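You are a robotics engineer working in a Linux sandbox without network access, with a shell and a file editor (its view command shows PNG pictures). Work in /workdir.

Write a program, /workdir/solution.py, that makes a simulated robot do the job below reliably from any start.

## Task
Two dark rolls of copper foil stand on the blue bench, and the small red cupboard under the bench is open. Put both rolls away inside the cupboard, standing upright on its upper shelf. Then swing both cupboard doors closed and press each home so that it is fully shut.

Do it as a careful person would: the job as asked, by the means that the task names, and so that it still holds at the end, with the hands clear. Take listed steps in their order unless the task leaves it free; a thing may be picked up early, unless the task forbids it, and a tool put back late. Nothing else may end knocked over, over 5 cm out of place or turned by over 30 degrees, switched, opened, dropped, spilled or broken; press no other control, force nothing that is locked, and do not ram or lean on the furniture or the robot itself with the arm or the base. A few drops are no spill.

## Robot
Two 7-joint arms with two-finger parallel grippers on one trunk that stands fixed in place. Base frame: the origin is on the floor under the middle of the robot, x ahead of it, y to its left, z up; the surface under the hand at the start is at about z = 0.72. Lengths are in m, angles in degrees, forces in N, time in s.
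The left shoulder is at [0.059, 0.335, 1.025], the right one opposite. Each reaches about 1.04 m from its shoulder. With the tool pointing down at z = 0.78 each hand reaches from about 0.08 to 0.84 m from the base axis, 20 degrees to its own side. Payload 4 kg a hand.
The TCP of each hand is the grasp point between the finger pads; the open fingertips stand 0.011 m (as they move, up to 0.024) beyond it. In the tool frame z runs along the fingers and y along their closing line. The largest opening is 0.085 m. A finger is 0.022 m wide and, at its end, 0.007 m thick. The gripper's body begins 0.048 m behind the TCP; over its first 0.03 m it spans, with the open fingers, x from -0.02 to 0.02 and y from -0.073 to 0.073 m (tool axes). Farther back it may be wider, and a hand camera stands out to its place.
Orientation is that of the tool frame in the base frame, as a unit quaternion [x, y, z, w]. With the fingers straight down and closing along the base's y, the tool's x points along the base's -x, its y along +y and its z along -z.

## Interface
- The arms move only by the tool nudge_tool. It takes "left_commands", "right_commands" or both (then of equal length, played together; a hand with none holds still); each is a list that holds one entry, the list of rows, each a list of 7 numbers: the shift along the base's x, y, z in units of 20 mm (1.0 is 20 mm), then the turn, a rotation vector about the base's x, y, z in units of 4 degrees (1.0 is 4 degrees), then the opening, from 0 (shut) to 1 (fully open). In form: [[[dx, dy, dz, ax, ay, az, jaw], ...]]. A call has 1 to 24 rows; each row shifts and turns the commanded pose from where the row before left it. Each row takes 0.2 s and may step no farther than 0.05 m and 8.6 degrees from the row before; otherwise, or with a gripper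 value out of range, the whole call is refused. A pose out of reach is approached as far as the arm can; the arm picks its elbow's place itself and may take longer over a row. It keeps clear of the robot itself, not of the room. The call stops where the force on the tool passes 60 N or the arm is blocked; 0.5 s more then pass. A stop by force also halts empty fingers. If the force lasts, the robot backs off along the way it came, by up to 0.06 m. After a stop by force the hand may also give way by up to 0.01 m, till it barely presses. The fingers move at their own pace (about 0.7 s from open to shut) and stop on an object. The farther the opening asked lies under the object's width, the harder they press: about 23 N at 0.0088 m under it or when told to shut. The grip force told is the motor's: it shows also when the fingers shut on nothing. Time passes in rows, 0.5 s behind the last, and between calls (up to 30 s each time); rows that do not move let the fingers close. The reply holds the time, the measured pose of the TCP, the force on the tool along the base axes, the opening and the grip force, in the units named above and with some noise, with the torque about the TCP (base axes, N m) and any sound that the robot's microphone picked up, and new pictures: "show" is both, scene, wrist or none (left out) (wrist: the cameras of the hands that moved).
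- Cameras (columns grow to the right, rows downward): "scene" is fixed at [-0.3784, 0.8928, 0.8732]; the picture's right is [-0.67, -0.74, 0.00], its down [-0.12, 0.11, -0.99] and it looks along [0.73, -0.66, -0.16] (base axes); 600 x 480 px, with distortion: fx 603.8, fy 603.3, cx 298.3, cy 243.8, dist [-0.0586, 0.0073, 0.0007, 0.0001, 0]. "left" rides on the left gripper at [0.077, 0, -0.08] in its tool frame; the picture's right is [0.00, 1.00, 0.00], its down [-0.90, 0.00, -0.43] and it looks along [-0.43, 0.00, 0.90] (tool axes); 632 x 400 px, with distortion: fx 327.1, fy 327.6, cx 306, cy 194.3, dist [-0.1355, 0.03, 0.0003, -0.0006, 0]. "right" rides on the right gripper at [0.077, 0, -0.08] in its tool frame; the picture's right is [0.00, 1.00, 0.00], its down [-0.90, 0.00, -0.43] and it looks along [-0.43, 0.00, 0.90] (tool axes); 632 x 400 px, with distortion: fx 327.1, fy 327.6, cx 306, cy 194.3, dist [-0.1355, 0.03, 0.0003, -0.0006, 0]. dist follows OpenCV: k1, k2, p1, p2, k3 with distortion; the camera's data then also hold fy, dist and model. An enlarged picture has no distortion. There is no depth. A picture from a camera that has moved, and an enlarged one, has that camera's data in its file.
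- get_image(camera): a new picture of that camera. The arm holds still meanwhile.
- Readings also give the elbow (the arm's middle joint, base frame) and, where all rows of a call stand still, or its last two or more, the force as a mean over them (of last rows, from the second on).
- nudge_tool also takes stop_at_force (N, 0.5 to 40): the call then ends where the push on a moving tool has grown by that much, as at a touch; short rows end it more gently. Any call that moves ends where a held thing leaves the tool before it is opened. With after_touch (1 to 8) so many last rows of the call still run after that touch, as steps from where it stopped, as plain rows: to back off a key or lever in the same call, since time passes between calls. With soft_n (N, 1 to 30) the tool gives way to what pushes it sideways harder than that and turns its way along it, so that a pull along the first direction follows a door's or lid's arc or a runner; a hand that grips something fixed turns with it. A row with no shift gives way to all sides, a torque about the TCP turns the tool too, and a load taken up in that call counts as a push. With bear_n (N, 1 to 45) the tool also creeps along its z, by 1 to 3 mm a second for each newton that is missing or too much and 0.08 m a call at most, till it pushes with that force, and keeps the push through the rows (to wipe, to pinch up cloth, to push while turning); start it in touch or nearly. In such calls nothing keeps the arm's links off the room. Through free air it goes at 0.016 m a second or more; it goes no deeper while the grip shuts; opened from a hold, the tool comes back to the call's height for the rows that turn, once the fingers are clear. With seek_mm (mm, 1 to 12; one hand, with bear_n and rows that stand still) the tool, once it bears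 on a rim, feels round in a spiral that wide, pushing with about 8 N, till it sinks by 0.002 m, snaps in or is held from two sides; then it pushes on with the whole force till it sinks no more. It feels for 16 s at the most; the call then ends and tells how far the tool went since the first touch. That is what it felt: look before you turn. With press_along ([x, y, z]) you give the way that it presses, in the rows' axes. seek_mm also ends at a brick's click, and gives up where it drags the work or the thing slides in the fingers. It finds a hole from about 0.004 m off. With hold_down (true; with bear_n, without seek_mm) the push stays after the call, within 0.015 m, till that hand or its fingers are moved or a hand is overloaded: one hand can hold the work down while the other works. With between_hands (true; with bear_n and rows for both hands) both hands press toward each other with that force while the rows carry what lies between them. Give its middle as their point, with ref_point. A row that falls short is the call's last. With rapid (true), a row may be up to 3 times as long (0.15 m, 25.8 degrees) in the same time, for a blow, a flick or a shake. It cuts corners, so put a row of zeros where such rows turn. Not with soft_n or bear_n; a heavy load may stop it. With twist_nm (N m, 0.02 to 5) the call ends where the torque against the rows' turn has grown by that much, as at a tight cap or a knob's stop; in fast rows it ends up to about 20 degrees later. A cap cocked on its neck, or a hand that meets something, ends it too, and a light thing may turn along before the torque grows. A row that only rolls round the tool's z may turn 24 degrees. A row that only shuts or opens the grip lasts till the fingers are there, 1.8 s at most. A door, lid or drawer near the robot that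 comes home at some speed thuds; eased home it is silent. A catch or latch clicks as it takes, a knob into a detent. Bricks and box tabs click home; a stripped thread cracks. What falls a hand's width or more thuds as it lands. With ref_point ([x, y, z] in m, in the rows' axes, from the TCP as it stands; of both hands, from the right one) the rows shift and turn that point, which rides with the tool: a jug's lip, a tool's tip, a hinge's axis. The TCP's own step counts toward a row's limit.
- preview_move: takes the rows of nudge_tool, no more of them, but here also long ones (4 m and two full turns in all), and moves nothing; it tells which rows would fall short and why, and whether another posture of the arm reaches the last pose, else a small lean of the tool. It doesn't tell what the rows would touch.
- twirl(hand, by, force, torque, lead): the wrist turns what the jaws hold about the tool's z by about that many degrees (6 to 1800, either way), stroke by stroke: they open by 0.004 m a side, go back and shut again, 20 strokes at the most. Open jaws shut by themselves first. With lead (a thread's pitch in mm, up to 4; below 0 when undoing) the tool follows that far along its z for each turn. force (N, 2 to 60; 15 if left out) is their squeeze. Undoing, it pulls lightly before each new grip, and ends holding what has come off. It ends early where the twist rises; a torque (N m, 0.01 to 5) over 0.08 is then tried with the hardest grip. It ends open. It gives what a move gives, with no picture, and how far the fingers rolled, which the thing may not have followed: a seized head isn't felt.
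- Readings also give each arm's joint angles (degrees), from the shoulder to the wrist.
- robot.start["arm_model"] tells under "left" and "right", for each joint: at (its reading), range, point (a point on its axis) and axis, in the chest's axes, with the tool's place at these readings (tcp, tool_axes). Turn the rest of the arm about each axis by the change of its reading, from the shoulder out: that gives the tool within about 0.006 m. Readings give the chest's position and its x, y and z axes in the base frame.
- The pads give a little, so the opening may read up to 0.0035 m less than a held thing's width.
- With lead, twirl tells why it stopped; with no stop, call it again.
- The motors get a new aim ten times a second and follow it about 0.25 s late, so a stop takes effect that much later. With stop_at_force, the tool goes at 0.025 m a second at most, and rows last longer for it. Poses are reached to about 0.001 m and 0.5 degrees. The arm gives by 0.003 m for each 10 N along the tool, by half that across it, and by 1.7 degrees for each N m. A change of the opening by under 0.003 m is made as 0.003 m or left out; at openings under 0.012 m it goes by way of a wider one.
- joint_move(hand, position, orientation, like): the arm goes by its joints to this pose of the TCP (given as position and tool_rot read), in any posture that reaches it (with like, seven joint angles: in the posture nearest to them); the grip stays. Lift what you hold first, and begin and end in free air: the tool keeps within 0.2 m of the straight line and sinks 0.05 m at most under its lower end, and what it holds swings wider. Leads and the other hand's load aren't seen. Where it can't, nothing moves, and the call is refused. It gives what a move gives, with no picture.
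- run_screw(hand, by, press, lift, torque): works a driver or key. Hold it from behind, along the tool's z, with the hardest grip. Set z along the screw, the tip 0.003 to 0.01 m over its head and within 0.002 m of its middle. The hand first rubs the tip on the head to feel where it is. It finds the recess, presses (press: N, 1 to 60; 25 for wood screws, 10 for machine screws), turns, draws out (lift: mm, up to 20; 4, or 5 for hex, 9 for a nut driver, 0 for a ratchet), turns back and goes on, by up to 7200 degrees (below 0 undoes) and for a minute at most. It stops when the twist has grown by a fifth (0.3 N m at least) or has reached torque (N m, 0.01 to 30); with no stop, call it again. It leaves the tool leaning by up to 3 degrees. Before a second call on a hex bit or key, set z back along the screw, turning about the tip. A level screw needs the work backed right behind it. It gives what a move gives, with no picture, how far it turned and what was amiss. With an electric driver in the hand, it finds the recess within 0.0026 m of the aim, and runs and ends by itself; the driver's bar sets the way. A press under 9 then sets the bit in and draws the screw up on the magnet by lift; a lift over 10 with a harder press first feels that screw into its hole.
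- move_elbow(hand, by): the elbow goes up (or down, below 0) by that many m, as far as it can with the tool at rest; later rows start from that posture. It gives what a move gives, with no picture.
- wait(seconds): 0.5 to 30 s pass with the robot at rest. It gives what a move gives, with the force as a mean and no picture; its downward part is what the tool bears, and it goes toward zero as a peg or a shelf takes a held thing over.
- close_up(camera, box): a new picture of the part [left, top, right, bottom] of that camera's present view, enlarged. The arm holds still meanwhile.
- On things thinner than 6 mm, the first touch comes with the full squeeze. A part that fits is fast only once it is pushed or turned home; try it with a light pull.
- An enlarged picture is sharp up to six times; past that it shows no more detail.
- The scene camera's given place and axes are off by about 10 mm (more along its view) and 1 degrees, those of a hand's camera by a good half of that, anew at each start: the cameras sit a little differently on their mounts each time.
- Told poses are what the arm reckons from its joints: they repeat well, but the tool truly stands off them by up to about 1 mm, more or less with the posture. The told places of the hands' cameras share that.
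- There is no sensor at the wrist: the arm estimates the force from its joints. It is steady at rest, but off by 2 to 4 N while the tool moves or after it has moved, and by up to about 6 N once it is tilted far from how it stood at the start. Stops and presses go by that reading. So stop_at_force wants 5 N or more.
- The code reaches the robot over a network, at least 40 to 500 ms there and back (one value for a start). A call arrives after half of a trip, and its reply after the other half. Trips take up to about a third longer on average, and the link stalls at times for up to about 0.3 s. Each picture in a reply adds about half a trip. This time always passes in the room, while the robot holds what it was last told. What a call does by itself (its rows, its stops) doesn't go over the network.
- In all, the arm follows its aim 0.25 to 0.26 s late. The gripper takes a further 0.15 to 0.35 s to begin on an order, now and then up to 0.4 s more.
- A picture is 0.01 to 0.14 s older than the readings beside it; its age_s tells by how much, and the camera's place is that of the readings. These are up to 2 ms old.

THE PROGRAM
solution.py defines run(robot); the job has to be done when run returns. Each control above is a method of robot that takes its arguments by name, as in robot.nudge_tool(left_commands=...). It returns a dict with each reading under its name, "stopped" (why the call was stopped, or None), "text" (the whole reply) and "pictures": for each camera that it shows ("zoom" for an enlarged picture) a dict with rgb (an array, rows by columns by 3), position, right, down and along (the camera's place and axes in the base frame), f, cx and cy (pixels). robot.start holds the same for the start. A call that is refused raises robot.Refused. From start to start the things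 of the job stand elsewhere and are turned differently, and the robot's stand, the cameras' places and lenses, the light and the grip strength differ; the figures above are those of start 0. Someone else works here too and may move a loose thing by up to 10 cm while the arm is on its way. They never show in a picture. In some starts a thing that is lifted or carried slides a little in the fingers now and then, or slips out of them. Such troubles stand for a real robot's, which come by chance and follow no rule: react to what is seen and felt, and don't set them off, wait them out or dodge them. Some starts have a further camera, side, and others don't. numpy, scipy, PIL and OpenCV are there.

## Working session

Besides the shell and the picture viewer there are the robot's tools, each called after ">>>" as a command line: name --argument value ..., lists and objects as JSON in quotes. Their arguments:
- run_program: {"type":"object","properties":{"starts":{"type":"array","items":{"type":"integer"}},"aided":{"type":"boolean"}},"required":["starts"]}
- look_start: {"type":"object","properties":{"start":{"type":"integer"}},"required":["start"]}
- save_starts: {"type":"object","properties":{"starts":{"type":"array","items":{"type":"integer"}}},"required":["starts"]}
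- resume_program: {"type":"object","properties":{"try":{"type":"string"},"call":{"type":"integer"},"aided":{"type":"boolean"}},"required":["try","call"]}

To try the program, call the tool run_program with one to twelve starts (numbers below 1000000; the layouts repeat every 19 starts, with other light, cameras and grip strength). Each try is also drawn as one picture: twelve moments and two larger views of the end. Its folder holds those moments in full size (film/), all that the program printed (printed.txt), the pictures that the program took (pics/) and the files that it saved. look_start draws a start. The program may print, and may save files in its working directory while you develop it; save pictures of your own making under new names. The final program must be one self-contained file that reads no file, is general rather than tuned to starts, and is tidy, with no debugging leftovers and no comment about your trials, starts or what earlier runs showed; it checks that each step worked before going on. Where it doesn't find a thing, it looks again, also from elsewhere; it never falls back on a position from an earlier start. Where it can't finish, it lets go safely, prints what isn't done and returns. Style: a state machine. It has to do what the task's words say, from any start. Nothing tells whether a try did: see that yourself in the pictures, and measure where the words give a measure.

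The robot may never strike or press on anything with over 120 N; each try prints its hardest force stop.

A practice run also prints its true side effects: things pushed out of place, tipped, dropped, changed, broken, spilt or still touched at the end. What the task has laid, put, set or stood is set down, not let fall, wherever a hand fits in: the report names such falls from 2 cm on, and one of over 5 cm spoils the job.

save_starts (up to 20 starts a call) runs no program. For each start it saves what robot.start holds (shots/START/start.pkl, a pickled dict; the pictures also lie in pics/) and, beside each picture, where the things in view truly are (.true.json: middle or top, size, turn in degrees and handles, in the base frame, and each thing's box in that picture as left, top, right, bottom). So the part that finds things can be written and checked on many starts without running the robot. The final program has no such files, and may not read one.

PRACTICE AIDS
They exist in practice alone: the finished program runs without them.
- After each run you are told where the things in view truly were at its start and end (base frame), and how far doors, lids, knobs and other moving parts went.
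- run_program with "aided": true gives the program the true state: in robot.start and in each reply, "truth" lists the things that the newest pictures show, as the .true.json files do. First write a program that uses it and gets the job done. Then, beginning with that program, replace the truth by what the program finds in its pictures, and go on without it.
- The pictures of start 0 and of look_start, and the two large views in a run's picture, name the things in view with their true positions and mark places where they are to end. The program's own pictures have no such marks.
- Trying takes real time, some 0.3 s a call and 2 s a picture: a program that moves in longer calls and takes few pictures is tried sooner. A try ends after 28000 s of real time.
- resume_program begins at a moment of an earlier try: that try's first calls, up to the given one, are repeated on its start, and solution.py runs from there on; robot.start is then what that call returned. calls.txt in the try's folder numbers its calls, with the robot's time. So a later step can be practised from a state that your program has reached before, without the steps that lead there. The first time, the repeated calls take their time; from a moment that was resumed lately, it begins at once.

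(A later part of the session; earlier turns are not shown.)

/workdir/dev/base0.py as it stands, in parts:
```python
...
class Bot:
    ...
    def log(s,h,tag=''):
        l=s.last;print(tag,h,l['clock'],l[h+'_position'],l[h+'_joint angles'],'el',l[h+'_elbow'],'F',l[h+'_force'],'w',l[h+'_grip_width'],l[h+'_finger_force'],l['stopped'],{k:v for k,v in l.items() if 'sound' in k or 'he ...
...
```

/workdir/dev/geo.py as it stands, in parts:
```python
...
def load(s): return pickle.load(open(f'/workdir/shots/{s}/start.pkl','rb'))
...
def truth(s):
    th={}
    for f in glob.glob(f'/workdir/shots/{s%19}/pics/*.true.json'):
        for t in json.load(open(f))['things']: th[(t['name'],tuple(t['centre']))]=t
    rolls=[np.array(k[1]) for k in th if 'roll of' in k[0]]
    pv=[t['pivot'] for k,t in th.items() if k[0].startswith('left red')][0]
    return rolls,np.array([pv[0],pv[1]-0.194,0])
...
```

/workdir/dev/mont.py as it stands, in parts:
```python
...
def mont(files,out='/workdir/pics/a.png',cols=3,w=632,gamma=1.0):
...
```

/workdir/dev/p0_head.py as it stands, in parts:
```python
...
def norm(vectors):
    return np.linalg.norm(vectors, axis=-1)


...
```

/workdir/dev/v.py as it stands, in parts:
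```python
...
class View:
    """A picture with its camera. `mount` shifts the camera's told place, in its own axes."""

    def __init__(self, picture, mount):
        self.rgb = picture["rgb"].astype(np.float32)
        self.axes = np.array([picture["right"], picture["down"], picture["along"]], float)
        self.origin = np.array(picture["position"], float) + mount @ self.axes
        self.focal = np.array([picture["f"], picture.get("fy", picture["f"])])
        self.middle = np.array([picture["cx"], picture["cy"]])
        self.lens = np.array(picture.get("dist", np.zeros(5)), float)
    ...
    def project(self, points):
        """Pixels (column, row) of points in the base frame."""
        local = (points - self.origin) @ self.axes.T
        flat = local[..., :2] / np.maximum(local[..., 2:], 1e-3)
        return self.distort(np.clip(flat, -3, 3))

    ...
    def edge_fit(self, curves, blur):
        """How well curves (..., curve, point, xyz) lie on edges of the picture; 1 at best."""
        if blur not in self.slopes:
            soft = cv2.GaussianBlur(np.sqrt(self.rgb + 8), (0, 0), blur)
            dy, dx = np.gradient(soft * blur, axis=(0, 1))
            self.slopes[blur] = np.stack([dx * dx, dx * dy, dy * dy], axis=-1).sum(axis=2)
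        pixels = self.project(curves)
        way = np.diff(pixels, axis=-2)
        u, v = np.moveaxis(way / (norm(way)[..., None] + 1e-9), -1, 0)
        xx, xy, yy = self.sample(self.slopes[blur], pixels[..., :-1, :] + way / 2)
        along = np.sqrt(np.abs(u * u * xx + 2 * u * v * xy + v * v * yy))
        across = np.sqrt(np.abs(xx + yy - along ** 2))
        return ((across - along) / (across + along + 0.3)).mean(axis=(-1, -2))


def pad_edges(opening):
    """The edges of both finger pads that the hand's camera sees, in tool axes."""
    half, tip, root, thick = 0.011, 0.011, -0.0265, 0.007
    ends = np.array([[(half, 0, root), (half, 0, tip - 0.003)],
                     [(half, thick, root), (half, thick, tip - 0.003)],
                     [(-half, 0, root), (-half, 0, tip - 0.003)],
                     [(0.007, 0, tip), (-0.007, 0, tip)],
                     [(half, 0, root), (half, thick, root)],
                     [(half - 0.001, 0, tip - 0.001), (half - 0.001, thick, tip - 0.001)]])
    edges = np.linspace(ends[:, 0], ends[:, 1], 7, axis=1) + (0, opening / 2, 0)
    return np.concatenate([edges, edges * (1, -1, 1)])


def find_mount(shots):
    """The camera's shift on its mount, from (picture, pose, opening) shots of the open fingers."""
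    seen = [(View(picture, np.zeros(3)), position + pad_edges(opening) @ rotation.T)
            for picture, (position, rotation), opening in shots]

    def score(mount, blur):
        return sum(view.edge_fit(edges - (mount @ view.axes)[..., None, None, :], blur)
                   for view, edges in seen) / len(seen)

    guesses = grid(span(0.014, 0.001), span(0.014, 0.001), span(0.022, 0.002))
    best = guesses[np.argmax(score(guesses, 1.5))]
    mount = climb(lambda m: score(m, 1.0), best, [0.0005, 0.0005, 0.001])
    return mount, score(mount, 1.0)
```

```bash
cd /workdir/dev; cat sim.py geo.py mont.py t_mount.py; nproc; free -g
```

```text
from base0 import *
from geo import load
START=load(0);K={h:Kin(START,h) for h in('left','right')}
SG={'left':1,'right':-1}
def hand_spheres(w):
    S=[];ext=0.011+0.013*np.sqrt(max(0,1-(w/0.085)**2))
    for s in(1,-1):
        for z in(ext-.011,ext-.025): S.append([0,s*(w/2+.003),z,.0125,'tip'])
        S+=[[0,s*(w/2+.012),-.04,.02,'kn'],[0,s*.053,-.063,.022,'kn'],[0,s*.045,-.085,.02,'kn']]
    S+=[[0,0,-.075,.03,'palm'],[0,0,-.1,.04,'body'],[-.035,0,-.11,.025,'body'],[0,0,-.14,.042,'body'],[0,0,-.18,.04,'body'],[0,0,-.22,.04,'body'],[0,0,-.26,.045,'body'],[.085,0,-.097,.022,'cam']]
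    S+=[[.062,y,-.15,.024,'vis'] for y in(-.03,0,.03)]
    return np.array([s[:4] for s in S]),[s[4] for s in S]
def spheres(k,q,w):
    p,R,P,A=k.fk(q);S,N=hand_spheres(w)
    C=list(p+S[:,:3]@R.T);r=list(S[:,3]);N=list(N)
    for t in np.linspace(0,1,8):C.append(P[5]+(P[3]-P[5])*t);r.append(.052 if t==0 else .045 if t<1 else .065);N.append('wrist' if t==0 else 'fore' if t<1 else 'elbow')
    for t in np.linspace(0.1,.6,5):C.append(P[3]+(P[1]-P[3])*t);r.append(.05);N.append('upper')
    return np.array(C),np.array(r),N
def boxd(C,lo,hi):
    d=np.maximum(np.array(lo)-C,C-np.array(hi));return np.linalg.norm(np.maximum(d,0),axis=1)+np.minimum(d.max(1),0)
def clear(k,q,o,w=.085,doors=(100,100),roll=None,skip=()):
    C,r,N=spheres(k,q,w)
    if roll is not None:
        p,R=k.fk(q)[:2]
        for t in(-.002,-.035):C=np.r_[C,[p+R@roll*t]];r=np.r_[r,.038];N=N+['roll']
    c=C-o;D={}
    D['bench']=boxd(c,[-.08,-.83,.68],[.7,1.05,.72]);D['leg']=boxd(c,[-.07,.305,0],[-.02,.355,.68])
    D['top']=boxd(c,[0,-.215,.615],[.45,.215,.665]);D['shelf']=boxd(c,[.033,-.2,.334],[.45,.2,.352])
    D['wall']=np.minimum(boxd(c,[0,.195,0],[.45,.215,.64]),boxd(c,[0,-.215,0],[.45,-.195,.64]))
    D['slab']=boxd(C,[-.085,-.45,.68],[.18,.45,.74]);D['pole']=boxd(C,[-.05,-.025,.74],[.01,.025,1.5]);D['trunk']=boxd(C,[-.1,-.1,0],[.1,.1,.68])
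    D['base']=np.minimum(*[np.where(np.array(N)=='upper',1,boxd(C,[.06,s*.33,.74],[.06,s*.33,1.03])-.05) for s in(1,-1)])
    D['flask']=boxd(c,[.19,-.8,.72],[.6,-.45,1.14]);D['sack']=boxd(c,[-.2,.4,0],[.3,.9,.42])
    for nm,sg,th in(('dL',1,doors[0]),('dR',-1,doors[1])):
        t=np.radians(th);u=np.array([-np.sin(t),-sg*np.cos(t),0]);n=np.array([np.cos(t),-sg*np.sin(t),0]);e=c-[0,sg*.194,0]
        l=np.c_[e@u,e@n,e[:,2]];D[nm]=boxd(l,[0,0,.06],[.194,.018,.62]);D[nm+'h']=boxd(l,[.14,-.046,.325],[.156,0,.465])
    best=[]
    for nm,d in D.items():
        d=d-r
        for i,n in enumerate(N):
            if (nm,n) in skip:d[i]=1
        i=d.argmin();best.append((round(float(d[i]),3),nm,N[i]))
    return sorted(best)
def follow(k,q,way,n=12):
    out=[]
    for p1,R1 in way:
        p0,R0=k.fk(q)[:2];w=Rot.from_matrix(R1@R0.T).as_rotvec();seg=[]
        for t in np.linspace(0,1,n+1)[1:]:
            q,e=k.ik(p0+(np.array(p1)-p0)*t,Rot.from_rotvec(w*t).as_matrix()@R0,q,20);seg.append((q,e))
        out.append(seg)
    return out
def posture(h,pos,R,q3=0,flip=-1):
    k=K[h];sg=SG[h];w=np.array(pos)-.3095*R[:,2]-k.pt[1];d=min(np.linalg.norm(w),.73)
    q4=np.degrees(np.arccos(np.clip((d*d-.4208**2-.3143**2)/(2*.4208*.3143),-1,1)))
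    a=np.degrees(np.arctan2(.3143*np.sin(np.radians(q4)),.4208+.3143*np.cos(np.radians(q4))))
    q=np.array([-sg*np.degrees(np.arctan2(w[1],w[0])),np.degrees(np.arctan2(np.hypot(w[0],w[1]),w[2]))-a,0,q4,0,0,0])
    M=k.fk(q)[1].T@R;e=Rot.from_matrix(M).as_euler('ZYZ',degrees=True)
    wrap=lambda a:(a+180)%360-180
    sol=[np.array([sg*e[0],-e[1],sg*e[2]]),wrap(np.array([sg*e[0]+180,e[1],sg*e[2]+180]))]
    q[4:]=sol[0] if flip<0 else sol[1] if flip>0 else min(sol,key=lambda s:abs(s).sum())
    return k.ik(np.array(pos),R,q)
def report(h,q,way,o,**kw):
    k=K[h]
    for seg in follow(k,q,way):
        c=min(clear(k,q,o,**kw)[:2] for q,e in seg);q=seg[-1][0]
        print('  ',q.round(0),'err %.3f'%max(e for _,e in seg),c)
    return q
import numpy as np, cv2, pickle, json, glob
from PIL import Image, ImageDraw
def load(s): return pickle.load(open(f'/workdir/shots/{s}/start.pkl','rb'))
def loadpic(path):
    p=json.load(open(path.replace('.png','.json'))); p['rgb']=np.array(Image.open(path).convert('RGB'))
    for k in('position','right','down','along'): p[k]=np.array(p[k],float)
    return p
def truth(s):
    th={}
    for f in glob.glob(f'/workdir/shots/{s%19}/pics/*.true.json'):
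        for t in json.load(open(f))['things']: th[(t['name'],tuple(t['centre']))]=t
    rolls=[np.array(k[1]) for k in th if 'roll of' in k[0]]
    pv=[t['pivot'] for k,t in th.items() if k[0].startswith('left red')][0]
    return rolls,np.array([pv[0],pv[1]-0.194,0])
def KD(p):
    K=np.array([[p['f'],0,p['cx']],[0,p.get('fy',p['f']),p['cy']],[0,0,1]],float)
    D=np.array(p['dist'],float) if p.get('dist') is not None else np.zeros(5)
    return K,D
def Rm(p): return np.array([p['right'],p['down'],p['along']],float)
def proj(p,X):
    X=np.atleast_2d(X); c=(X-p['position'])@Rm(p).T
    K,D=KD(p)
    uv=cv2.projectPoints(c.reshape(-1,1,3),np.zeros(3),np.zeros(3),K,D)[0].reshape(-1,2)
    uv[(c[:,2]<0.02)|(np.hypot(c[:,0],c[:,1])>1.6*c[:,2])]=np.nan
    return uv
def ray(p,uv):
    K,D=KD(p); uv=np.array(uv,float).reshape(-1,1,2)
    n=cv2.undistortPointsIter(uv,K,D,None,None,(3,50,1e-9)).reshape(-1,2)
    return np.c_[n,np.ones(len(n))]@Rm(p)
def hit(p,uv,val,ax=2):
    r=ray(p,uv); return p['position']+r*((val-p['position'][ax])/r[:,ax])[:,None]
def boxlines(lo,hi):
    L=[]
    for ax in range(3):
        o=[a for a in range(3) if a!=ax]
        for i in(0,1):
            for j in(0,1):
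                a=np.array(lo,float);a[o[0]]=(lo,hi)[i][o[0]];a[o[1]]=(lo,hi)[j][o[1]];b=a.copy();b[ax]=hi[ax];L.append((a,b))
    return L
def draw(p,lines,sc=2,gamma=1.0,col=(0,255,0)):
    rgb=(255*(p['rgb']/255.)**gamma).astype(np.uint8)
    im=Image.fromarray(rgb).resize((int(rgb.shape[1]*sc),int(rgb.shape[0]*sc)),Image.BICUBIC); d=ImageDraw.Draw(im)
    for a,b in lines:
        uv=proj(p,np.linspace(a,b,30)); uv=(uv+.5)*sc-.5
        for u,v in zip(uv[:-1],uv[1:]):
            if np.isfinite(u).all() and np.isfinite(v).all(): d.line([tuple(u),tuple(v)],fill=col)
    return im
import sys,glob
from PIL import Image,ImageDraw
import numpy as np
def mont(files,out='/workdir/pics/a.png',cols=3,w=632,gamma=1.0):
    ims=[]
    for f in files:
        im=Image.open(f).convert('RGB') if isinstance(f,str) else (Image.fromarray(f) if isinstance(f,np.ndarray) else f)
        if gamma!=1: im=Image.fromarray((255*(np.array(im)/255.)**gamma).astype(np.uint8))
        im=im.resize((w,int(im.size[1]*w/im.size[0])),Image.LANCZOS)
        if isinstance(f,str): ImageDraw.Draw(im).text((3,3),'/'.join(f.split('/')[-3::2]),fill=(255,255,0))
        ims.append(im)
    h=max(i.size[1] for i in ims);n=len(ims)
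    o=Image.new('RGB',(w*min(cols,n),h*((n+cols-1)//cols)))
    for i,m in enumerate(ims):o.paste(m,(i%cols*w,i//cols*h))
    o.save(out)
if __name__=='__main__':
    mont(sys.argv[4:],cols=int(sys.argv[1]),w=int(sys.argv[2]),gamma=float(sys.argv[3]))
from v import *
import pickle,glob,time,base0
from mont import mont
from PIL import Image,ImageDraw
np.set_printoptions(precision=1,suppress=True)
assert np.allclose(aim(30,20,40),base0.aim(30,20,40))
ims=[];M={}
for f in sorted(glob.glob('../runs/00[56]_*/log.pkl')):
    L=pickle.load(open(f,'rb'))
    for hand in SIDE:
        S=[(p,pose,w) for tag,h,p,T,pose,w in L if h==hand and tag in('survey','over','pre') and w>.08]
        t=time.time();m,s=find_mount(S[:2]);M[f,hand]=m
        m2,s2=find_mount(S[-1:])
        print(f,hand,m*1000,round(s,2),(m2-m)*1000,round(s2,2),round(time.time()-t,1))
        if len(ims)<8 and hand=='left':
            p,pose,w=S[0];v=View(p,m);im=Image.fromarray(p['rgb']).resize((632*3,1200),Image.BICUBIC);d=ImageDraw.Draw(im)
            for c in v.project(pose[0]+pad_edges(w)@pose[1].T):d.line([tuple(x) for x in (c+.5)*3-.5],fill=(255,0,0))
            ims.append(im.crop((250,680,1600,1200)))
pickle.dump(M,open('mounts.pkl','wb'))
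mont(ims[:4],cols=1,w=1350)
2
               total        used        free      shared  buff/cache   available
Mem:               3           0           3           0           0           3
Swap:              0           0           0
```

```bash
cd /workdir/dev; cat > show.py <<'E'
import pickle,sys,glob
from mont import mont
tags=sys.argv[1].split(',');runs=sys.argv[2].split(',');cols=int(sys.argv[3]);w=int(sys.argv[4])
ims=[]
for r in runs:
    f=sorted(glob.glob(f'../runs/*_start{r}/log.pkl'))[-1]
    for tag,h,p,T,pose,gw in pickle.load(open(f,'rb')):
        if tag in tags: ims.append(p['rgb'])
print(len(ims));mont(ims[:int(sys.argv[5]) if len(sys.argv)>5 else 99],cols=cols,w=w)
E
python3 show.py survey,cup 1,3 3 632 9
python3 - <<'E'
import pickle
L=pickle.load(open('/workdir/runs/006_start1/log.pkl','rb'))
print([(l[0],l[1][0]) for l in L])
for t in L[2][3]: print(t)
E
```

```text
10
[('survey', 'l'), ('survey', 'r'), ('cup', 'l'), ('parked', 'l'), ('over', 'l'), ('pre', 'l'), ('at', 'l'), ('held', 'l'), ('held', 'l'), ('held', 'l'), ('held', 'l'), ('held', 'l'), ('held', 'l'), ('released', 'l'), ('placed', 'l'), ('survey', 'l'), ('survey', 'r'), ('over', 'r'), ('pre', 'r'), ('at', 'r'), ('held', 'r'), ('held', 'r'), ('held', 'r'), ('held', 'r'), ('held', 'r'), ('held', 'r'), ('released', 'r'), ('placed', 'r'), ('doorhigh', 'l'), ('door', 'l'), ('doorpress', 'l'), ('doorback', 'l'), ('doorback', 'l'), ('doorhigh', 'r'), ('door', 'r'), ('doorpress', 'r'), ('doorback', 'r'), ('doorback', 'r'), ('cupshut', 'r')]
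{'name': 'roll of copper foil', 'centre': [0.63, 0.249, 0.762], 'size': [0.06, 0.06, 0.084], 'yaw': 121.0, 'tilt': 0, 'foot_top_z': [0.72, 0.804]}
{'name': 'roll of copper foil', 'centre': [0.699, -0.057, 0.762], 'size': [0.06, 0.06, 0.084], 'yaw': -172.0, 'tilt': 0, 'foot_top_z': [0.72, 0.804]}
{'name': 'left red cupboard door', 'centre': [0.483, 0.172, 0.341], 'handles': [[0.441, 0.229, 0.397]], 'moves': 'turns', 'axis': [0.0, 0.0, -1.0], 'pivot': [0.58, 0.164, 0.34], 'now': 100.0, 'shut_open': [0.0, 105.0]}
{'name': 'right red cupboard door', 'centre': [0.483, -0.232, 0.341], 'handles': [[0.441, -0.289, 0.397]], 'moves': 'turns', 'axis': [0.0, 0.0, 1.0], 'pivot': [0.58, -0.224, 0.34], 'now': 100.0, 'shut_open': [0.0, 105.0]}
{'name': 'untrimmed flask shell', 'centre': [0.852, -0.563, 0.903], 'size': [0.203, 0.151, 0.365], 'yaw': -110.0, 'tilt': 0, 'foot_top_z': [0.72, 1.085]}
{'name': 'gasket ring', 'centre': [0.822, 0.07, 0.727], 'corners': [[0.851, 0.083, 0.727], [0.809, 0.099, 0.728], [0.793, 0.057, 0.727], [0.835, 0.041, 0.727]], 'top_z': 0.731}
{'name': 'gasket ring', 'centre': [0.829, -0.008, 0.727], 'corners': [[0.858, 0.005, 0.727], [0.816, 0.021, 0.728], [0.8, -0.021, 0.727], [0.842, -0.037, 0.727]], 'top_z': 0.731}
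{'name': 'gasket ring', 'centre': [0.825, 0.15, 0.728], 'corners': [[0.853, 0.164, 0.727], [0.812, 0.179, 0.728], [0.796, 0.137, 0.727], [0.838, 0.121, 0.727]], 'top_z': 0.731}
```

View /workdir/pics/a.png

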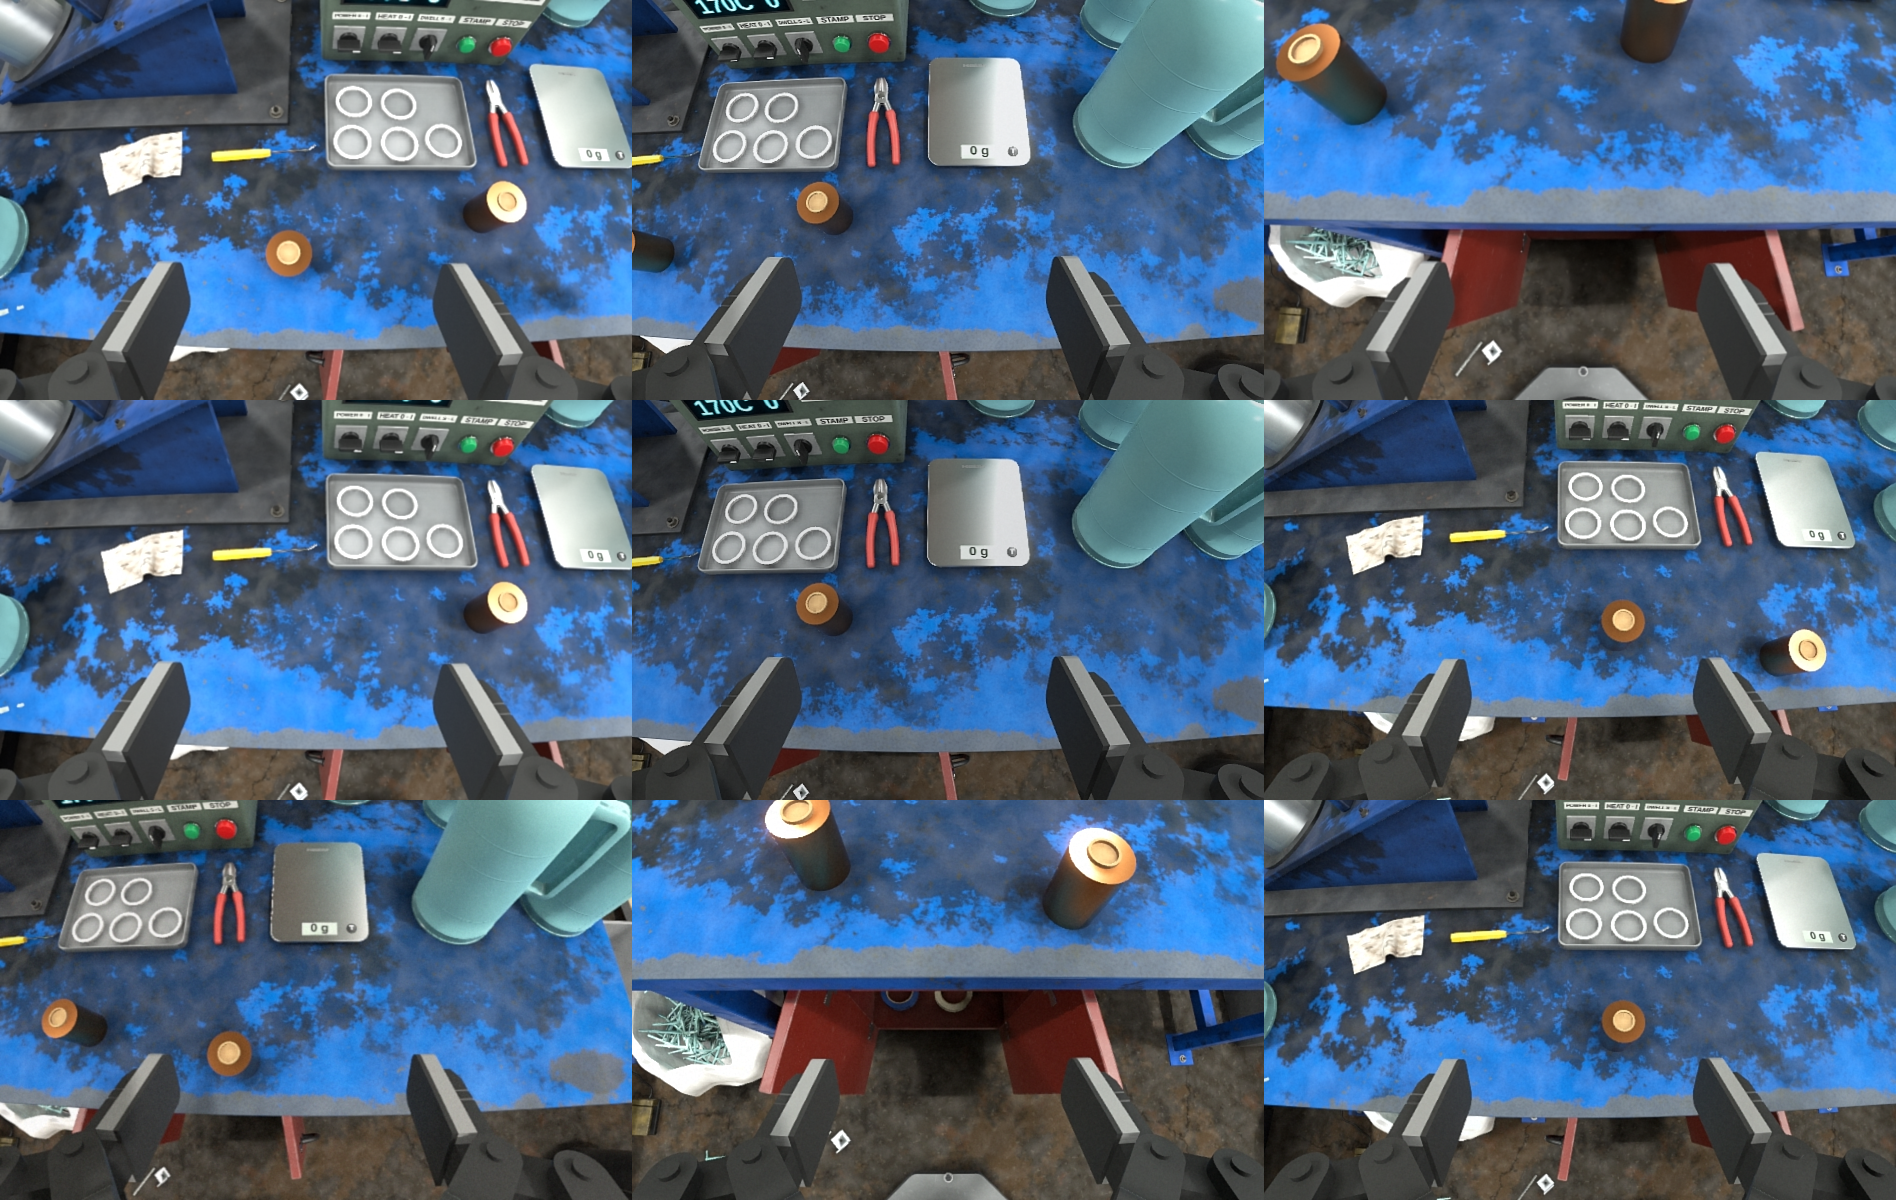

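```bash
cd /workdir/dev; python3 show.py over,pre,at,held,released,placed 1 4 480 12
```

```text
22
```

View /workdir/pics/a.png

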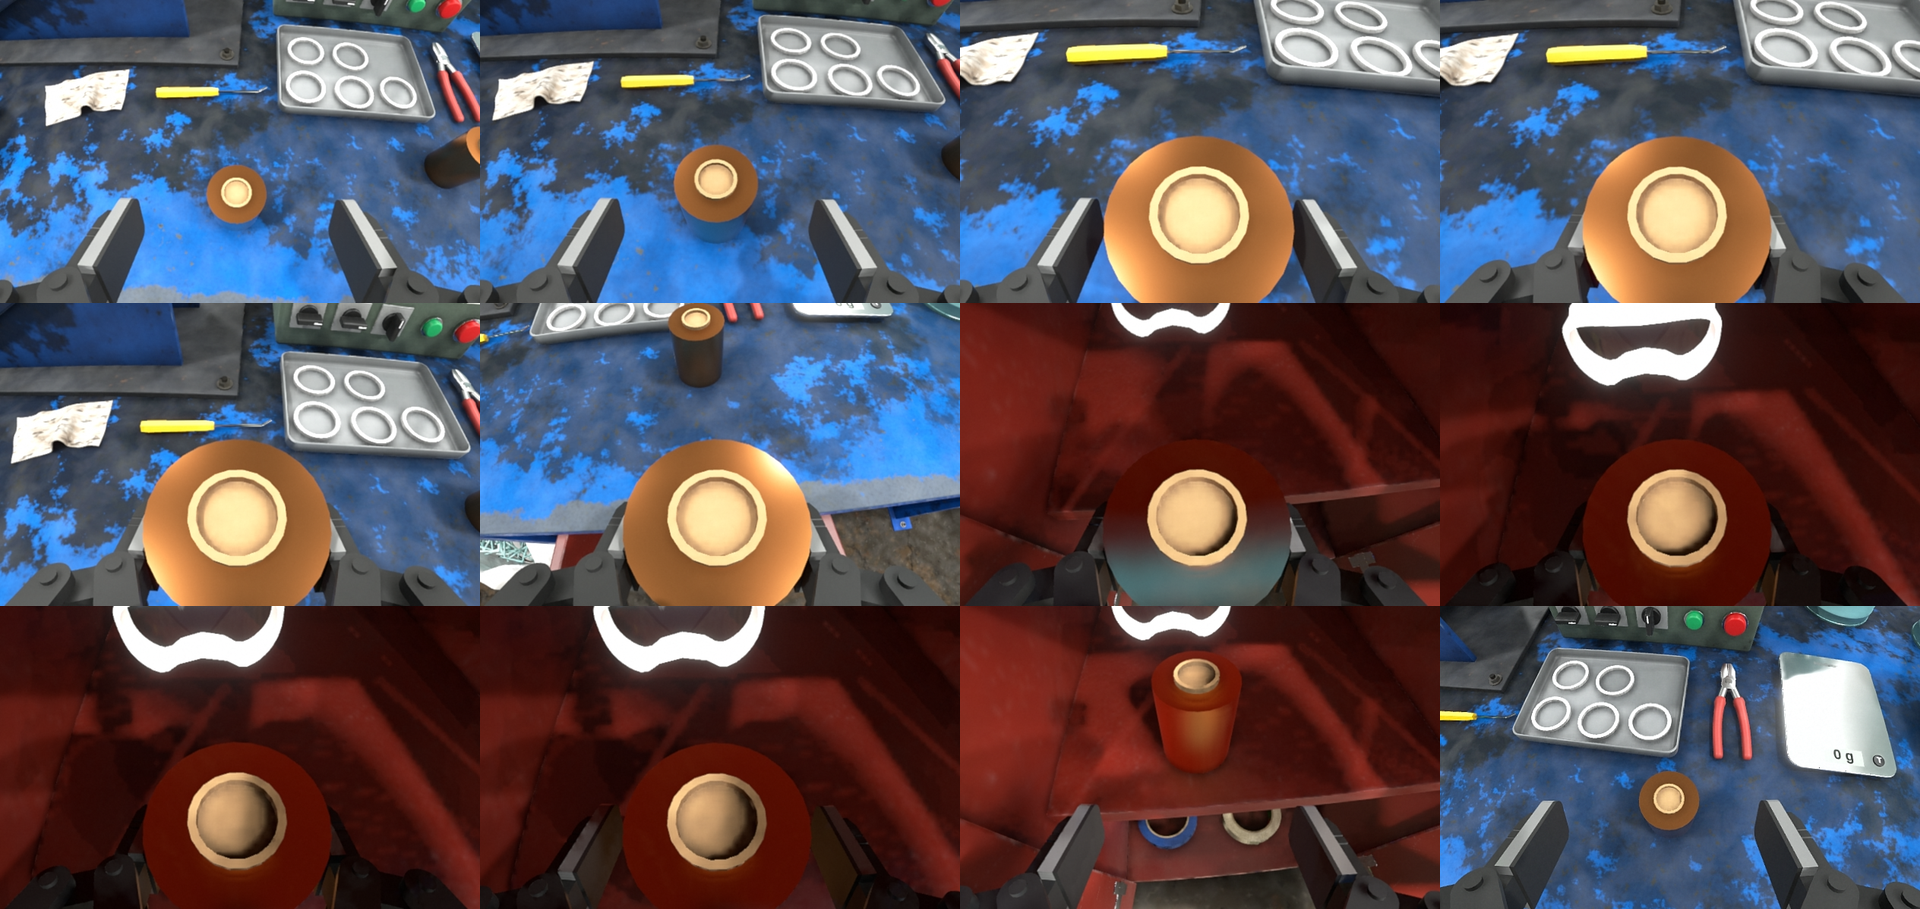

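```bash
cd /workdir/dev; cat > t_red.py <<'E'
import pickle,sys,glob,numpy as np,cv2
from mont import mont
ims=[]
for f in sorted(glob.glob(f'../runs/00[56]_start*/log.pkl')):
    for tag,h,p,T,pose,gw in pickle.load(open(f,'rb')):
        if tag==sys.argv[1]:
            r,g,b=np.moveaxis(cv2.GaussianBlur(p['rgb'].astype(np.float32),(0,0),1.0),-1,0)
            red=(r-g-1.5*np.maximum(g-b,0)-np.maximum(b-g-.1*r,0))/(r+10)
            ims+=[(255*(p['rgb'][130:]/255)**.7).astype(np.uint8),cv2.applyColorMap(np.clip(red*500,0,255).astype(np.uint8),cv2.COLORMAP_JET)[130:,:,::-1].copy()]
mont(ims,cols=4,w=480)
E
python3 t_red.py cup
python3 - <<'E'
import pickle,numpy as np
for s in (5,6,17):
    L=pickle.load(open(f'/workdir/runs/006_start{s}/log.pkl','rb'))
    for tag,h,p,T,(pos,R),w in L:
        if tag=='held':
            c=[t for t in T if 'roll of' in t['name']]
            if c:
                t=min(c,key=lambda t:np.linalg.norm(t['centre']-pos));print(s,h,((t['centre']-pos)*1000).round(0),t['tilt'],round(np.degrees(np.arcsin(-R[2,2]))-32,1))
E
```

```text
5 right [  1.   0. -14.] 0 -0.2
5 right [   1.   -0. -121.] 0 0.0
5 right [   3.   -4. -124.] 0 0.4
5 right [  68. -147.  319.] 0 0.1
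5 right [ -36. -157.  333.] 0 -0.2
5 right [ -37. -157.  368.] 0 -0.2
5 left [  0.   1. -14.] 0 -0.1
5 left [  0.   1. -15.] 0 -0.2
5 left [ -2.   1. -17.] 9 10.1
5 left [119. 163. 319.] 0 0.2
5 left [ 15. 172. 333.] 0 0.2
5 left [ 15. 172. 369.] 0 -0.2
6 left [  0.  -0. -14.] 0 -0.3
6 left [ -0.  -1. -14.] 1 0.2
6 left [ -3.   1. -15.] 9 9.7
6 left [ -1.  -0. -15.] 0 0.2
6 left [ -1.   0. -15.] 1 -0.2
6 left [ -1.  -0. -15.] 0 -0.1
6 right [  0.   0. -14.] 0 -0.4
6 right [  1.   1. -13.] 1 0.4
6 right [ 117.  133. -488.] 0 7.0
6 right [104. 136. -49.] 0 -0.2
6 right [ -2. 127. -37.] 0 -0.2
6 right [  1. 127.   2.] 0 0.3
17 left [  1.   1. -13.] 0 -0.2
17 left [ -0.   1. -13.] 0 -0.1
17 left [ -2.   1. -13.] 10 9.8
17 left [ -1.  -0. -13.] 0 0.0
17 left [  0.   0. -14.] 0 0.2
17 left [ -0.   0. -13.] 0 0.0
17 right [  0.   0. -14.] 0 -0.3
17 right [  1.  -1. -14.] 0 -0.1
17 right [ -3.   1. -14.] 10 10.1
17 right [  2.   0. -19.] 2 0.2
17 right [  2.   1. -18.] 2 0.1
17 right [  2.   1. -19.] 2 0.0
```

View /workdir/pics/a.png

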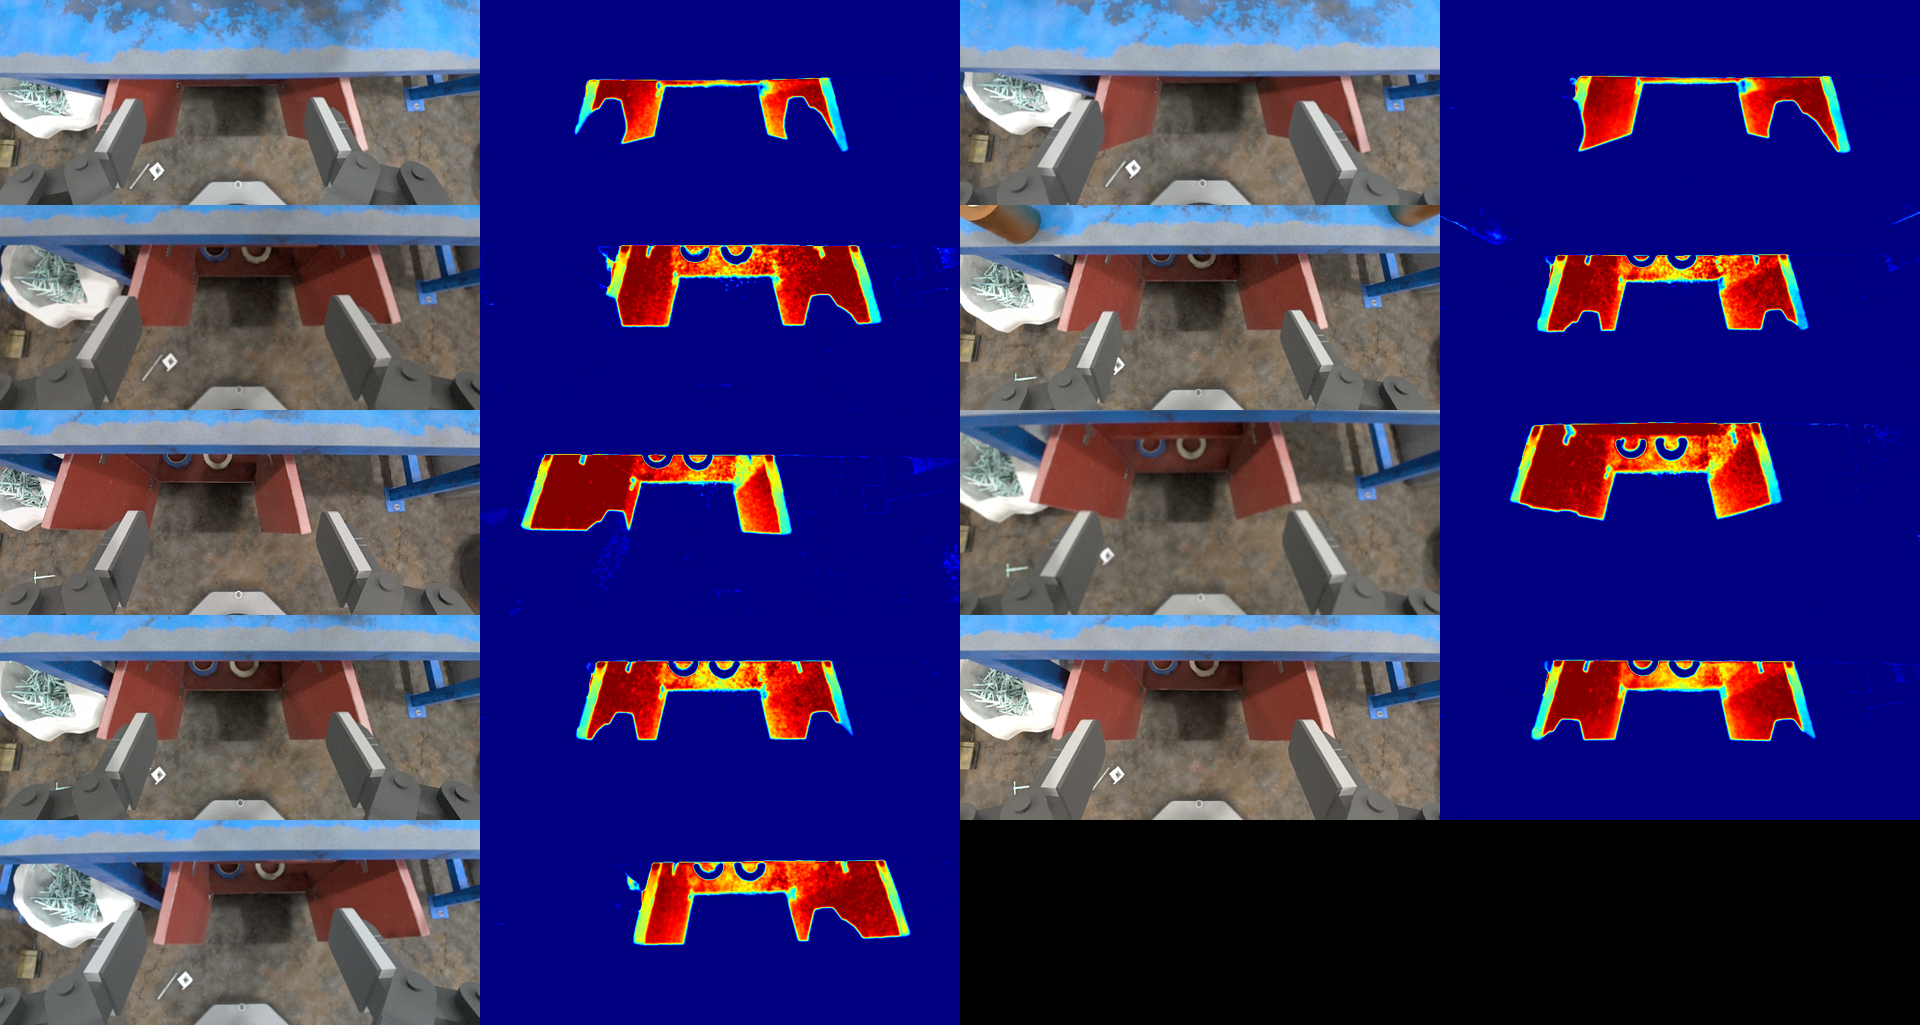

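```bash
cd /workdir/dev; cat > p0_head.py <<'E'
"""Stow two foil rolls on the cupboard's upper shelf, then shut both doors.

Only the hand cameras are used. Lengths are in m, angles in degrees, forces in N.
A pose is a pair: the TCP's position and the tool's rotation matrix.
A roll's place is the middle of its foot.
"""
import itertools
from dataclasses import dataclass, replace

import cv2
import numpy as np
from scipy.ndimage import map_coordinates
from scipy.optimize import minimize
from scipy.spatial.transform import Rotation

UP = np.array([0.0, 0.0, 1.0])
SIDE = {"left": 1, "right": -1}
OPEN, SHUT = 1.0, 0.0
FULL_OPENING = 0.085

# A roll: wound foil, with a pale core that stands proud of its top.
ROLL_COUNT = 2
ROLL_RADIUS, ROLL_HEIGHT = 0.030, 0.080
CORE_RADIUS, CORE_BORE, CORE_HEIGHT = 0.015, 0.0125, 0.084

# The furniture's build. Where it stands, and how its doors stand, is measured.
BENCH_TOP, BENCH_UNDERSIDE, BENCH_OVERHANG = 0.72, 0.68, 0.08
SHELF_TOP, SHELF_SETBACK = 0.352, 0.033
CUPBOARD_DEPTH = 0.45
DOOR_WIDTH, DOOR_THICKNESS, DOOR_FOOT, DOOR_TOP = 0.194, 0.018, 0.062, 0.618


# ---------------------------------------------------------------- geometry

def turn(axis, angle):
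    return Rotation.from_euler(axis, angle, degrees=True).as_matrix()


def aim(pitch, yaw=0.0, roll=0.0):
    """Tool rotation with the fingers `pitch` below level; at no roll the camera is on top."""
    return turn("z", yaw) @ turn("y", 90 + pitch) @ turn("z", 180 + roll)


def heading(yaw):
    return turn("z", yaw)[:, 0]


def norm(vectors):
    return np.linalg.norm(vectors, axis=-1)


def grid(*axes):
    return np.stack(np.meshgrid(*axes), axis=-1).reshape(-1, len(axes))


def span(reach, step):
    return np.arange(-reach, reach + step / 2, step)


def climb(score, start, steps):
    """The parameters near `start` at which `score` peaks."""
    start, steps = np.asarray(start, float), np.asarray(steps, float)
    simplex = np.vstack([np.zeros(len(start)), np.eye(len(start))])
    found = minimize(lambda u: -score(start + u * steps), simplex[0], method="Nelder-Mead",
                     options={"initial_simplex": simplex, "xatol": 0.02, "fatol": 1e-4})
    return start + found.x * steps


@dataclass
class Box:
    """A box between the corners `low` and `high` of a frame (origin, axes as columns)."""
    origin: np.ndarray
    axes: np.ndarray
    low: tuple
    high: tuple

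    def corners(self):
        return self.origin + grid(*zip(self.low, self.high)) @ self.axes.T

    def distance(self, points):
        local = (points - self.origin) @ self.axes
        return norm(local - np.clip(local, self.low, self.high))


@dataclass
class Cupboard:
    """The middle of the line between the hinges, the cupboard's turn and each door's angle."""
    x: float
    y: float
    yaw: float
    left: float
    right: float

    def frame(self):
        return np.array([self.x, self.y, 0.0]), turn("z", self.yaw)

    def point(self, depth, across, height):
        origin, axes = self.frame()
        return origin + axes @ (depth, across, height)

    def local(self, point):
        origin, axes = self.frame()
        return (point - origin) @ axes

    def door_frame(self, hand, angle):
        """The hinge, and the axes along the door, into its outer face and up."""
        side = SIDE[hand]
        inward, along, _ = turn("z", self.yaw - side * angle).T
        return self.point(0, side * DOOR_WIDTH, 0), np.column_stack([-side * along, inward, UP])

    def door(self, hand):
        return Box(*self.door_frame(hand, getattr(self, hand)),
                   (0, 0, DOOR_FOOT), (DOOR_WIDTH, DOOR_THICKNESS, DOOR_TOP))

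    def bench(self):
        return Box(*self.frame(), (-BENCH_OVERHANG, -0.8, BENCH_UNDERSIDE), (0.6, 0.8, BENCH_TOP))


E
cat > p1_view.py <<'E'
# ------------------------------------------------------------------ seeing

class View:
    """A picture with its camera. `mount` shifts the camera's told place, in its own axes."""

    def __init__(self, picture, mount):
        self.matrix = np.array([[picture["f"], 0, picture["cx"]],
                                [0, picture.get("fy", picture["f"]), picture["cy"]], [0, 0, 1]])
        lens = np.array(picture.get("dist", np.zeros(5)), float)
        self.rgb = cv2.undistort(picture["rgb"].astype(np.float32), self.matrix, lens)
        self.soft = cv2.GaussianBlur(self.rgb, (0, 0), 1.0)
        self.axes = np.array([picture["right"], picture["down"], picture["along"]], float)
        self.origin = np.array(picture["position"], float) + mount @ self.axes
        self.slopes = {}

    def project(self, points):
        """Pixels (column, row) of points in the base frame."""
        rays = (points - self.origin) @ (self.matrix @ self.axes).T
        return rays[..., :2] / np.maximum(rays[..., 2:], 0.01)

    def pixel_size(self, point):
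        return norm(point - self.origin) / self.matrix[0, 0]

    @staticmethod
    def sample(image, pixels):
        where = [pixels[..., 1], pixels[..., 0]]
        return [map_coordinates(plane, where, order=1) for plane in np.moveaxis(image, -1, 0)]

    def colours(self, points):
        return self.sample(self.soft, self.project(points))

    def edge_fit(self, curves, blur):
        """How well curves (..., curve, point, xyz) lie on edges of the picture; 1 at best."""
        if blur not in self.slopes:
            soft = cv2.GaussianBlur(np.sqrt(self.rgb + 8), (0, 0), blur)
            dy, dx = np.gradient(soft * blur, axis=(0, 1))
            self.slopes[blur] = np.stack([dx * dx, dx * dy, dy * dy], axis=-1).sum(axis=2)
        pixels = self.project(curves)
        way = np.diff(pixels, axis=-2)
        u, v = np.moveaxis(way / (norm(way)[..., None] + 1e-9), -1, 0)
        xx, xy, yy = self.sample(self.slopes[blur], pixels[..., :-1, :] + way / 2)
        along = np.sqrt(np.abs(u * u * xx + 2 * u * v * xy + v * v * yy))
        across = np.sqrt(np.abs(xx + yy - along ** 2))
        return ((across - along) / (across + along + 0.3)).mean(axis=(-1, -2))

    def silhouette(self, shown, hiding):
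        """The share of each pixel that the boxes `shown` cover behind the boxes `hiding`."""
        mask = np.zeros(self.rgb.shape[:2], np.uint8)
        for boxes, shade in ((shown, 255), (hiding, 0)):
            for box in boxes:
                hull = cv2.convexHull(np.round(self.project(box.corners()) * 16).astype(np.int32))
                cv2.fillConvexPoly(mask, hull, shade, cv2.LINE_AA, 4)
        return mask.astype(np.float32) / 255


def pad_edges(opening):
    """The edges of both finger pads that the hand's camera sees, in tool axes."""
    half, tip, root, thick = 0.011, 0.011, -0.0265, 0.007
    ends = np.array([[(half, 0, root), (half, 0, tip - 0.003)],
                     [(half, thick, root), (half, thick, tip - 0.003)],
                     [(-half, 0, root), (-half, 0, tip - 0.003)],
                     [(0.007, 0, tip), (-0.007, 0, tip)],
                     [(half, 0, root), (half, thick, root)],
                     [(half - 0.001, 0, tip - 0.001), (half - 0.001, thick, tip - 0.001)]])
    edges = np.linspace(ends[:, 0], ends[:, 1], 7, axis=1) + (0, opening / 2, 0)
    return np.concatenate([edges, edges * (1, -1, 1)])


def find_mount(shots):
    """The camera's shift on its mount, from (picture, pose, opening) shots of the open fingers."""
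    seen = [(View(picture, np.zeros(3)), position + pad_edges(opening) @ rotation.T)
            for picture, (position, rotation), opening in shots]

    def score(mount, blur):
        return sum(view.edge_fit(edges - (mount @ view.axes)[..., None, None, :], blur)
                   for view, edges in seen) / len(seen)

    guesses = grid(span(0.016, 0.001), span(0.016, 0.001), span(0.03, 0.002))
    scores = np.concatenate([score(part, 1.5) for part in np.array_split(guesses, 30)])
    mount = climb(lambda m: score(m, 1.0), guesses[np.argmax(scores)], [0.0005, 0.0005, 0.001])
    return mount, score(mount, 1.0)


def cupboard_match(view, pose, opening):
    """A function that tells how well a Cupboard covers the picture's red paint; 1 at best."""
    r, g, b = np.moveaxis(view.soft, -1, 0)
    redness = (r - g - 1.5 * np.maximum(g - b, 0) - np.maximum(b - g - 0.1 * r, 0)) / (r + 10)
    red = np.clip((redness - 0.05) / 0.1, 0, 1)
    fingers = [Box(*pose, (-0.014, y - 0.012, -0.05), (0.014, y + 0.012, 0.024 - 0.15 * opening))
               for y in (opening / 2 + 0.01, -opening / 2 - 0.01)]
    painted = red.sum()

    def match(cupboard):
        body = Box(*cupboard.frame(), (0, -0.21, 0.04), (CUPBOARD_DEPTH, 0.21, DOOR_TOP + 0.02))
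        mask = view.silhouette([body, cupboard.door("left"), cupboard.door("right")],
                               [cupboard.bench()] + fingers)
        return 2 * np.vdot(mask, red) / (mask.sum() + painted + 1)

    return match


def find_cupboard(match):
    """The open cupboard that matches best."""
    guesses = grid(np.arange(0.46, 0.86, 0.03), span(0.3, 0.03), [0], [90], [90])
    best = max(guesses, key=lambda values: match(Cupboard(*values)))
    for scale in (1, -0.5, 0.25, -0.25):
        best = climb(lambda values: match(Cupboard(*values)), best,
                     scale * np.array([0.015, 0.015, 3, 10, 10]))
    return Cupboard(*best)


E
cat p0_head.py p1_view.py > v.py; python3 t_mount.py 2>&1 | cut -c9-
cat > t_cup.py <<'E'
from v import *
import pickle,glob,time,re
from mont import mont
from geo import truth
np.set_printoptions(precision=1,suppress=True)
M=pickle.load(open('mounts.pkl','rb'));ims=[]
for f in sorted(glob.glob('../runs/00[56]_*/log.pkl')):
    s=int(re.search(r'start(\d+)',f)[1]);o=truth(s)[1]
    for tag,h,p,T,pose,w in pickle.load(open(f,'rb')):
        if tag=='cup':
            t=time.time();v=View(p,M[f,h]);m=cupboard_match(v,pose,w);c=find_cupboard(m)
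            print(s,o[:2]*1000,np.array([(c.x-o[0])*1000,(c.y-o[1])*1000,c.yaw,c.left,c.right]),round(m(c),3),round(m(Cupboard(o[0],o[1],0,100,100)),3),round(time.time()-t,1))
E
python3 t_cup.py
```

```text
005_start0/log.pkl left [  3.6  -2.7 -13.7] 0.52 [ 0.2 -0.6 -0.7] 0.61 2.3
005_start0/log.pkl right [ 3.4 -3.5  0.5] 0.54 [0.1 0.4 0.3] 0.53 2.2
006_start1/log.pkl left [-1.9  0.   6.8] 0.53 [ 0.2 -0.2  0. ] 0.55 1.9
006_start1/log.pkl right [5.  2.7 7.9] 0.54 [-0.2 -0.5 -0.3] 0.63 2.1
006_start10/log.pkl left [-0.6  4.2  4.8] 0.58 [-0.3 -0.1  0.1] 0.58 2.1
006_start10/log.pkl right [-5.   4.  10.5] 0.52 [ 0.3  0.1 -0.5] 0.62 2.1
006_start13/log.pkl left [ -5.6  -6.6 -13.2] 0.57 [-0.1  0.5 -0.2] 0.66 2.0
006_start13/log.pkl right [ 3.  -4.3 -9.8] 0.54 [0. 0. 0.] 0.54 1.4
006_start17/log.pkl left [ 1.7 -2.  -3.8] 0.55 [0.2 0.3 0.1] 0.55 2.2
006_start17/log.pkl right [-0.1 -3.  -5. ] 0.57 [ 0.6 -0.2 -0.1] 0.66 2.0
006_start18/log.pkl left [ 5.3  0.3 20.4] 0.42 [-0.1 -0.   0. ] 0.51 2.0
006_start18/log.pkl right [ 0.2 -0.3  3.6] 0.52 [-0.4 -0.5 -0.2] 0.54 2.0
006_start3/log.pkl left [-4.8 -1.2 -4.9] 0.55 [ 0.  -0.1  0.1] 0.61 2.2
006_start3/log.pkl right [ 5.5  1.3 -1.3] 0.58 [-0.1 -0.1  0.1] 0.57 2.2
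006_start5/log.pkl left [-2.1 -1.6  5.2] 0.57 [-0.3 -0.4  0. ] 0.67 2.3
006_start5/log.pkl right [ 3.9  0.9 -6.9] 0.56 [-0.2  0.2  0.2] 0.51 2.1
006_start6/log.pkl left [-2.8  4.7  4.1] 0.52 [ 0.3 -0.1 -0.3] 0.53 2.1
006_start6/log.pkl right [ 3.9 -1.4 -1.1] 0.5 [ 0.3 -0.4 -0.2] 0.56 2.1
0 [580.  20.] [ -0.5   2.9   0.3 101.1 100.4] 0.724 0.718 0.4
1 [580. -30.] [  3.7 -11.6  -0.5 103.5  96.8] 0.779 0.72 0.4
10 [630. -30.] [  1.2  -2.4   0.2 103.   97.4] 0.872 0.864 0.4
13 [630.  20.] [ -1.2   6.1   0.1  98.3 100.1] 0.876 0.864 0.4
17 [630. 120.] [ 3.5  1.  -0.5 98.6 99.9] 0.918 0.894 0.4
18 [680.  70.] [-1.3  1.6 -0.1 98.  99.9] 0.938 0.931 0.4
3 [630.  20.] [-1.1  1.1  0.  98.6 99.3] 0.865 0.856 0.5
5 [630.  20.] [-0.3  1.  -0.1 98.  99.9] 0.897 0.895 0.5
6 [630. -80.] [  1.3  -3.1   0.4 101.1  97.3] 0.888 0.881 0.4
```

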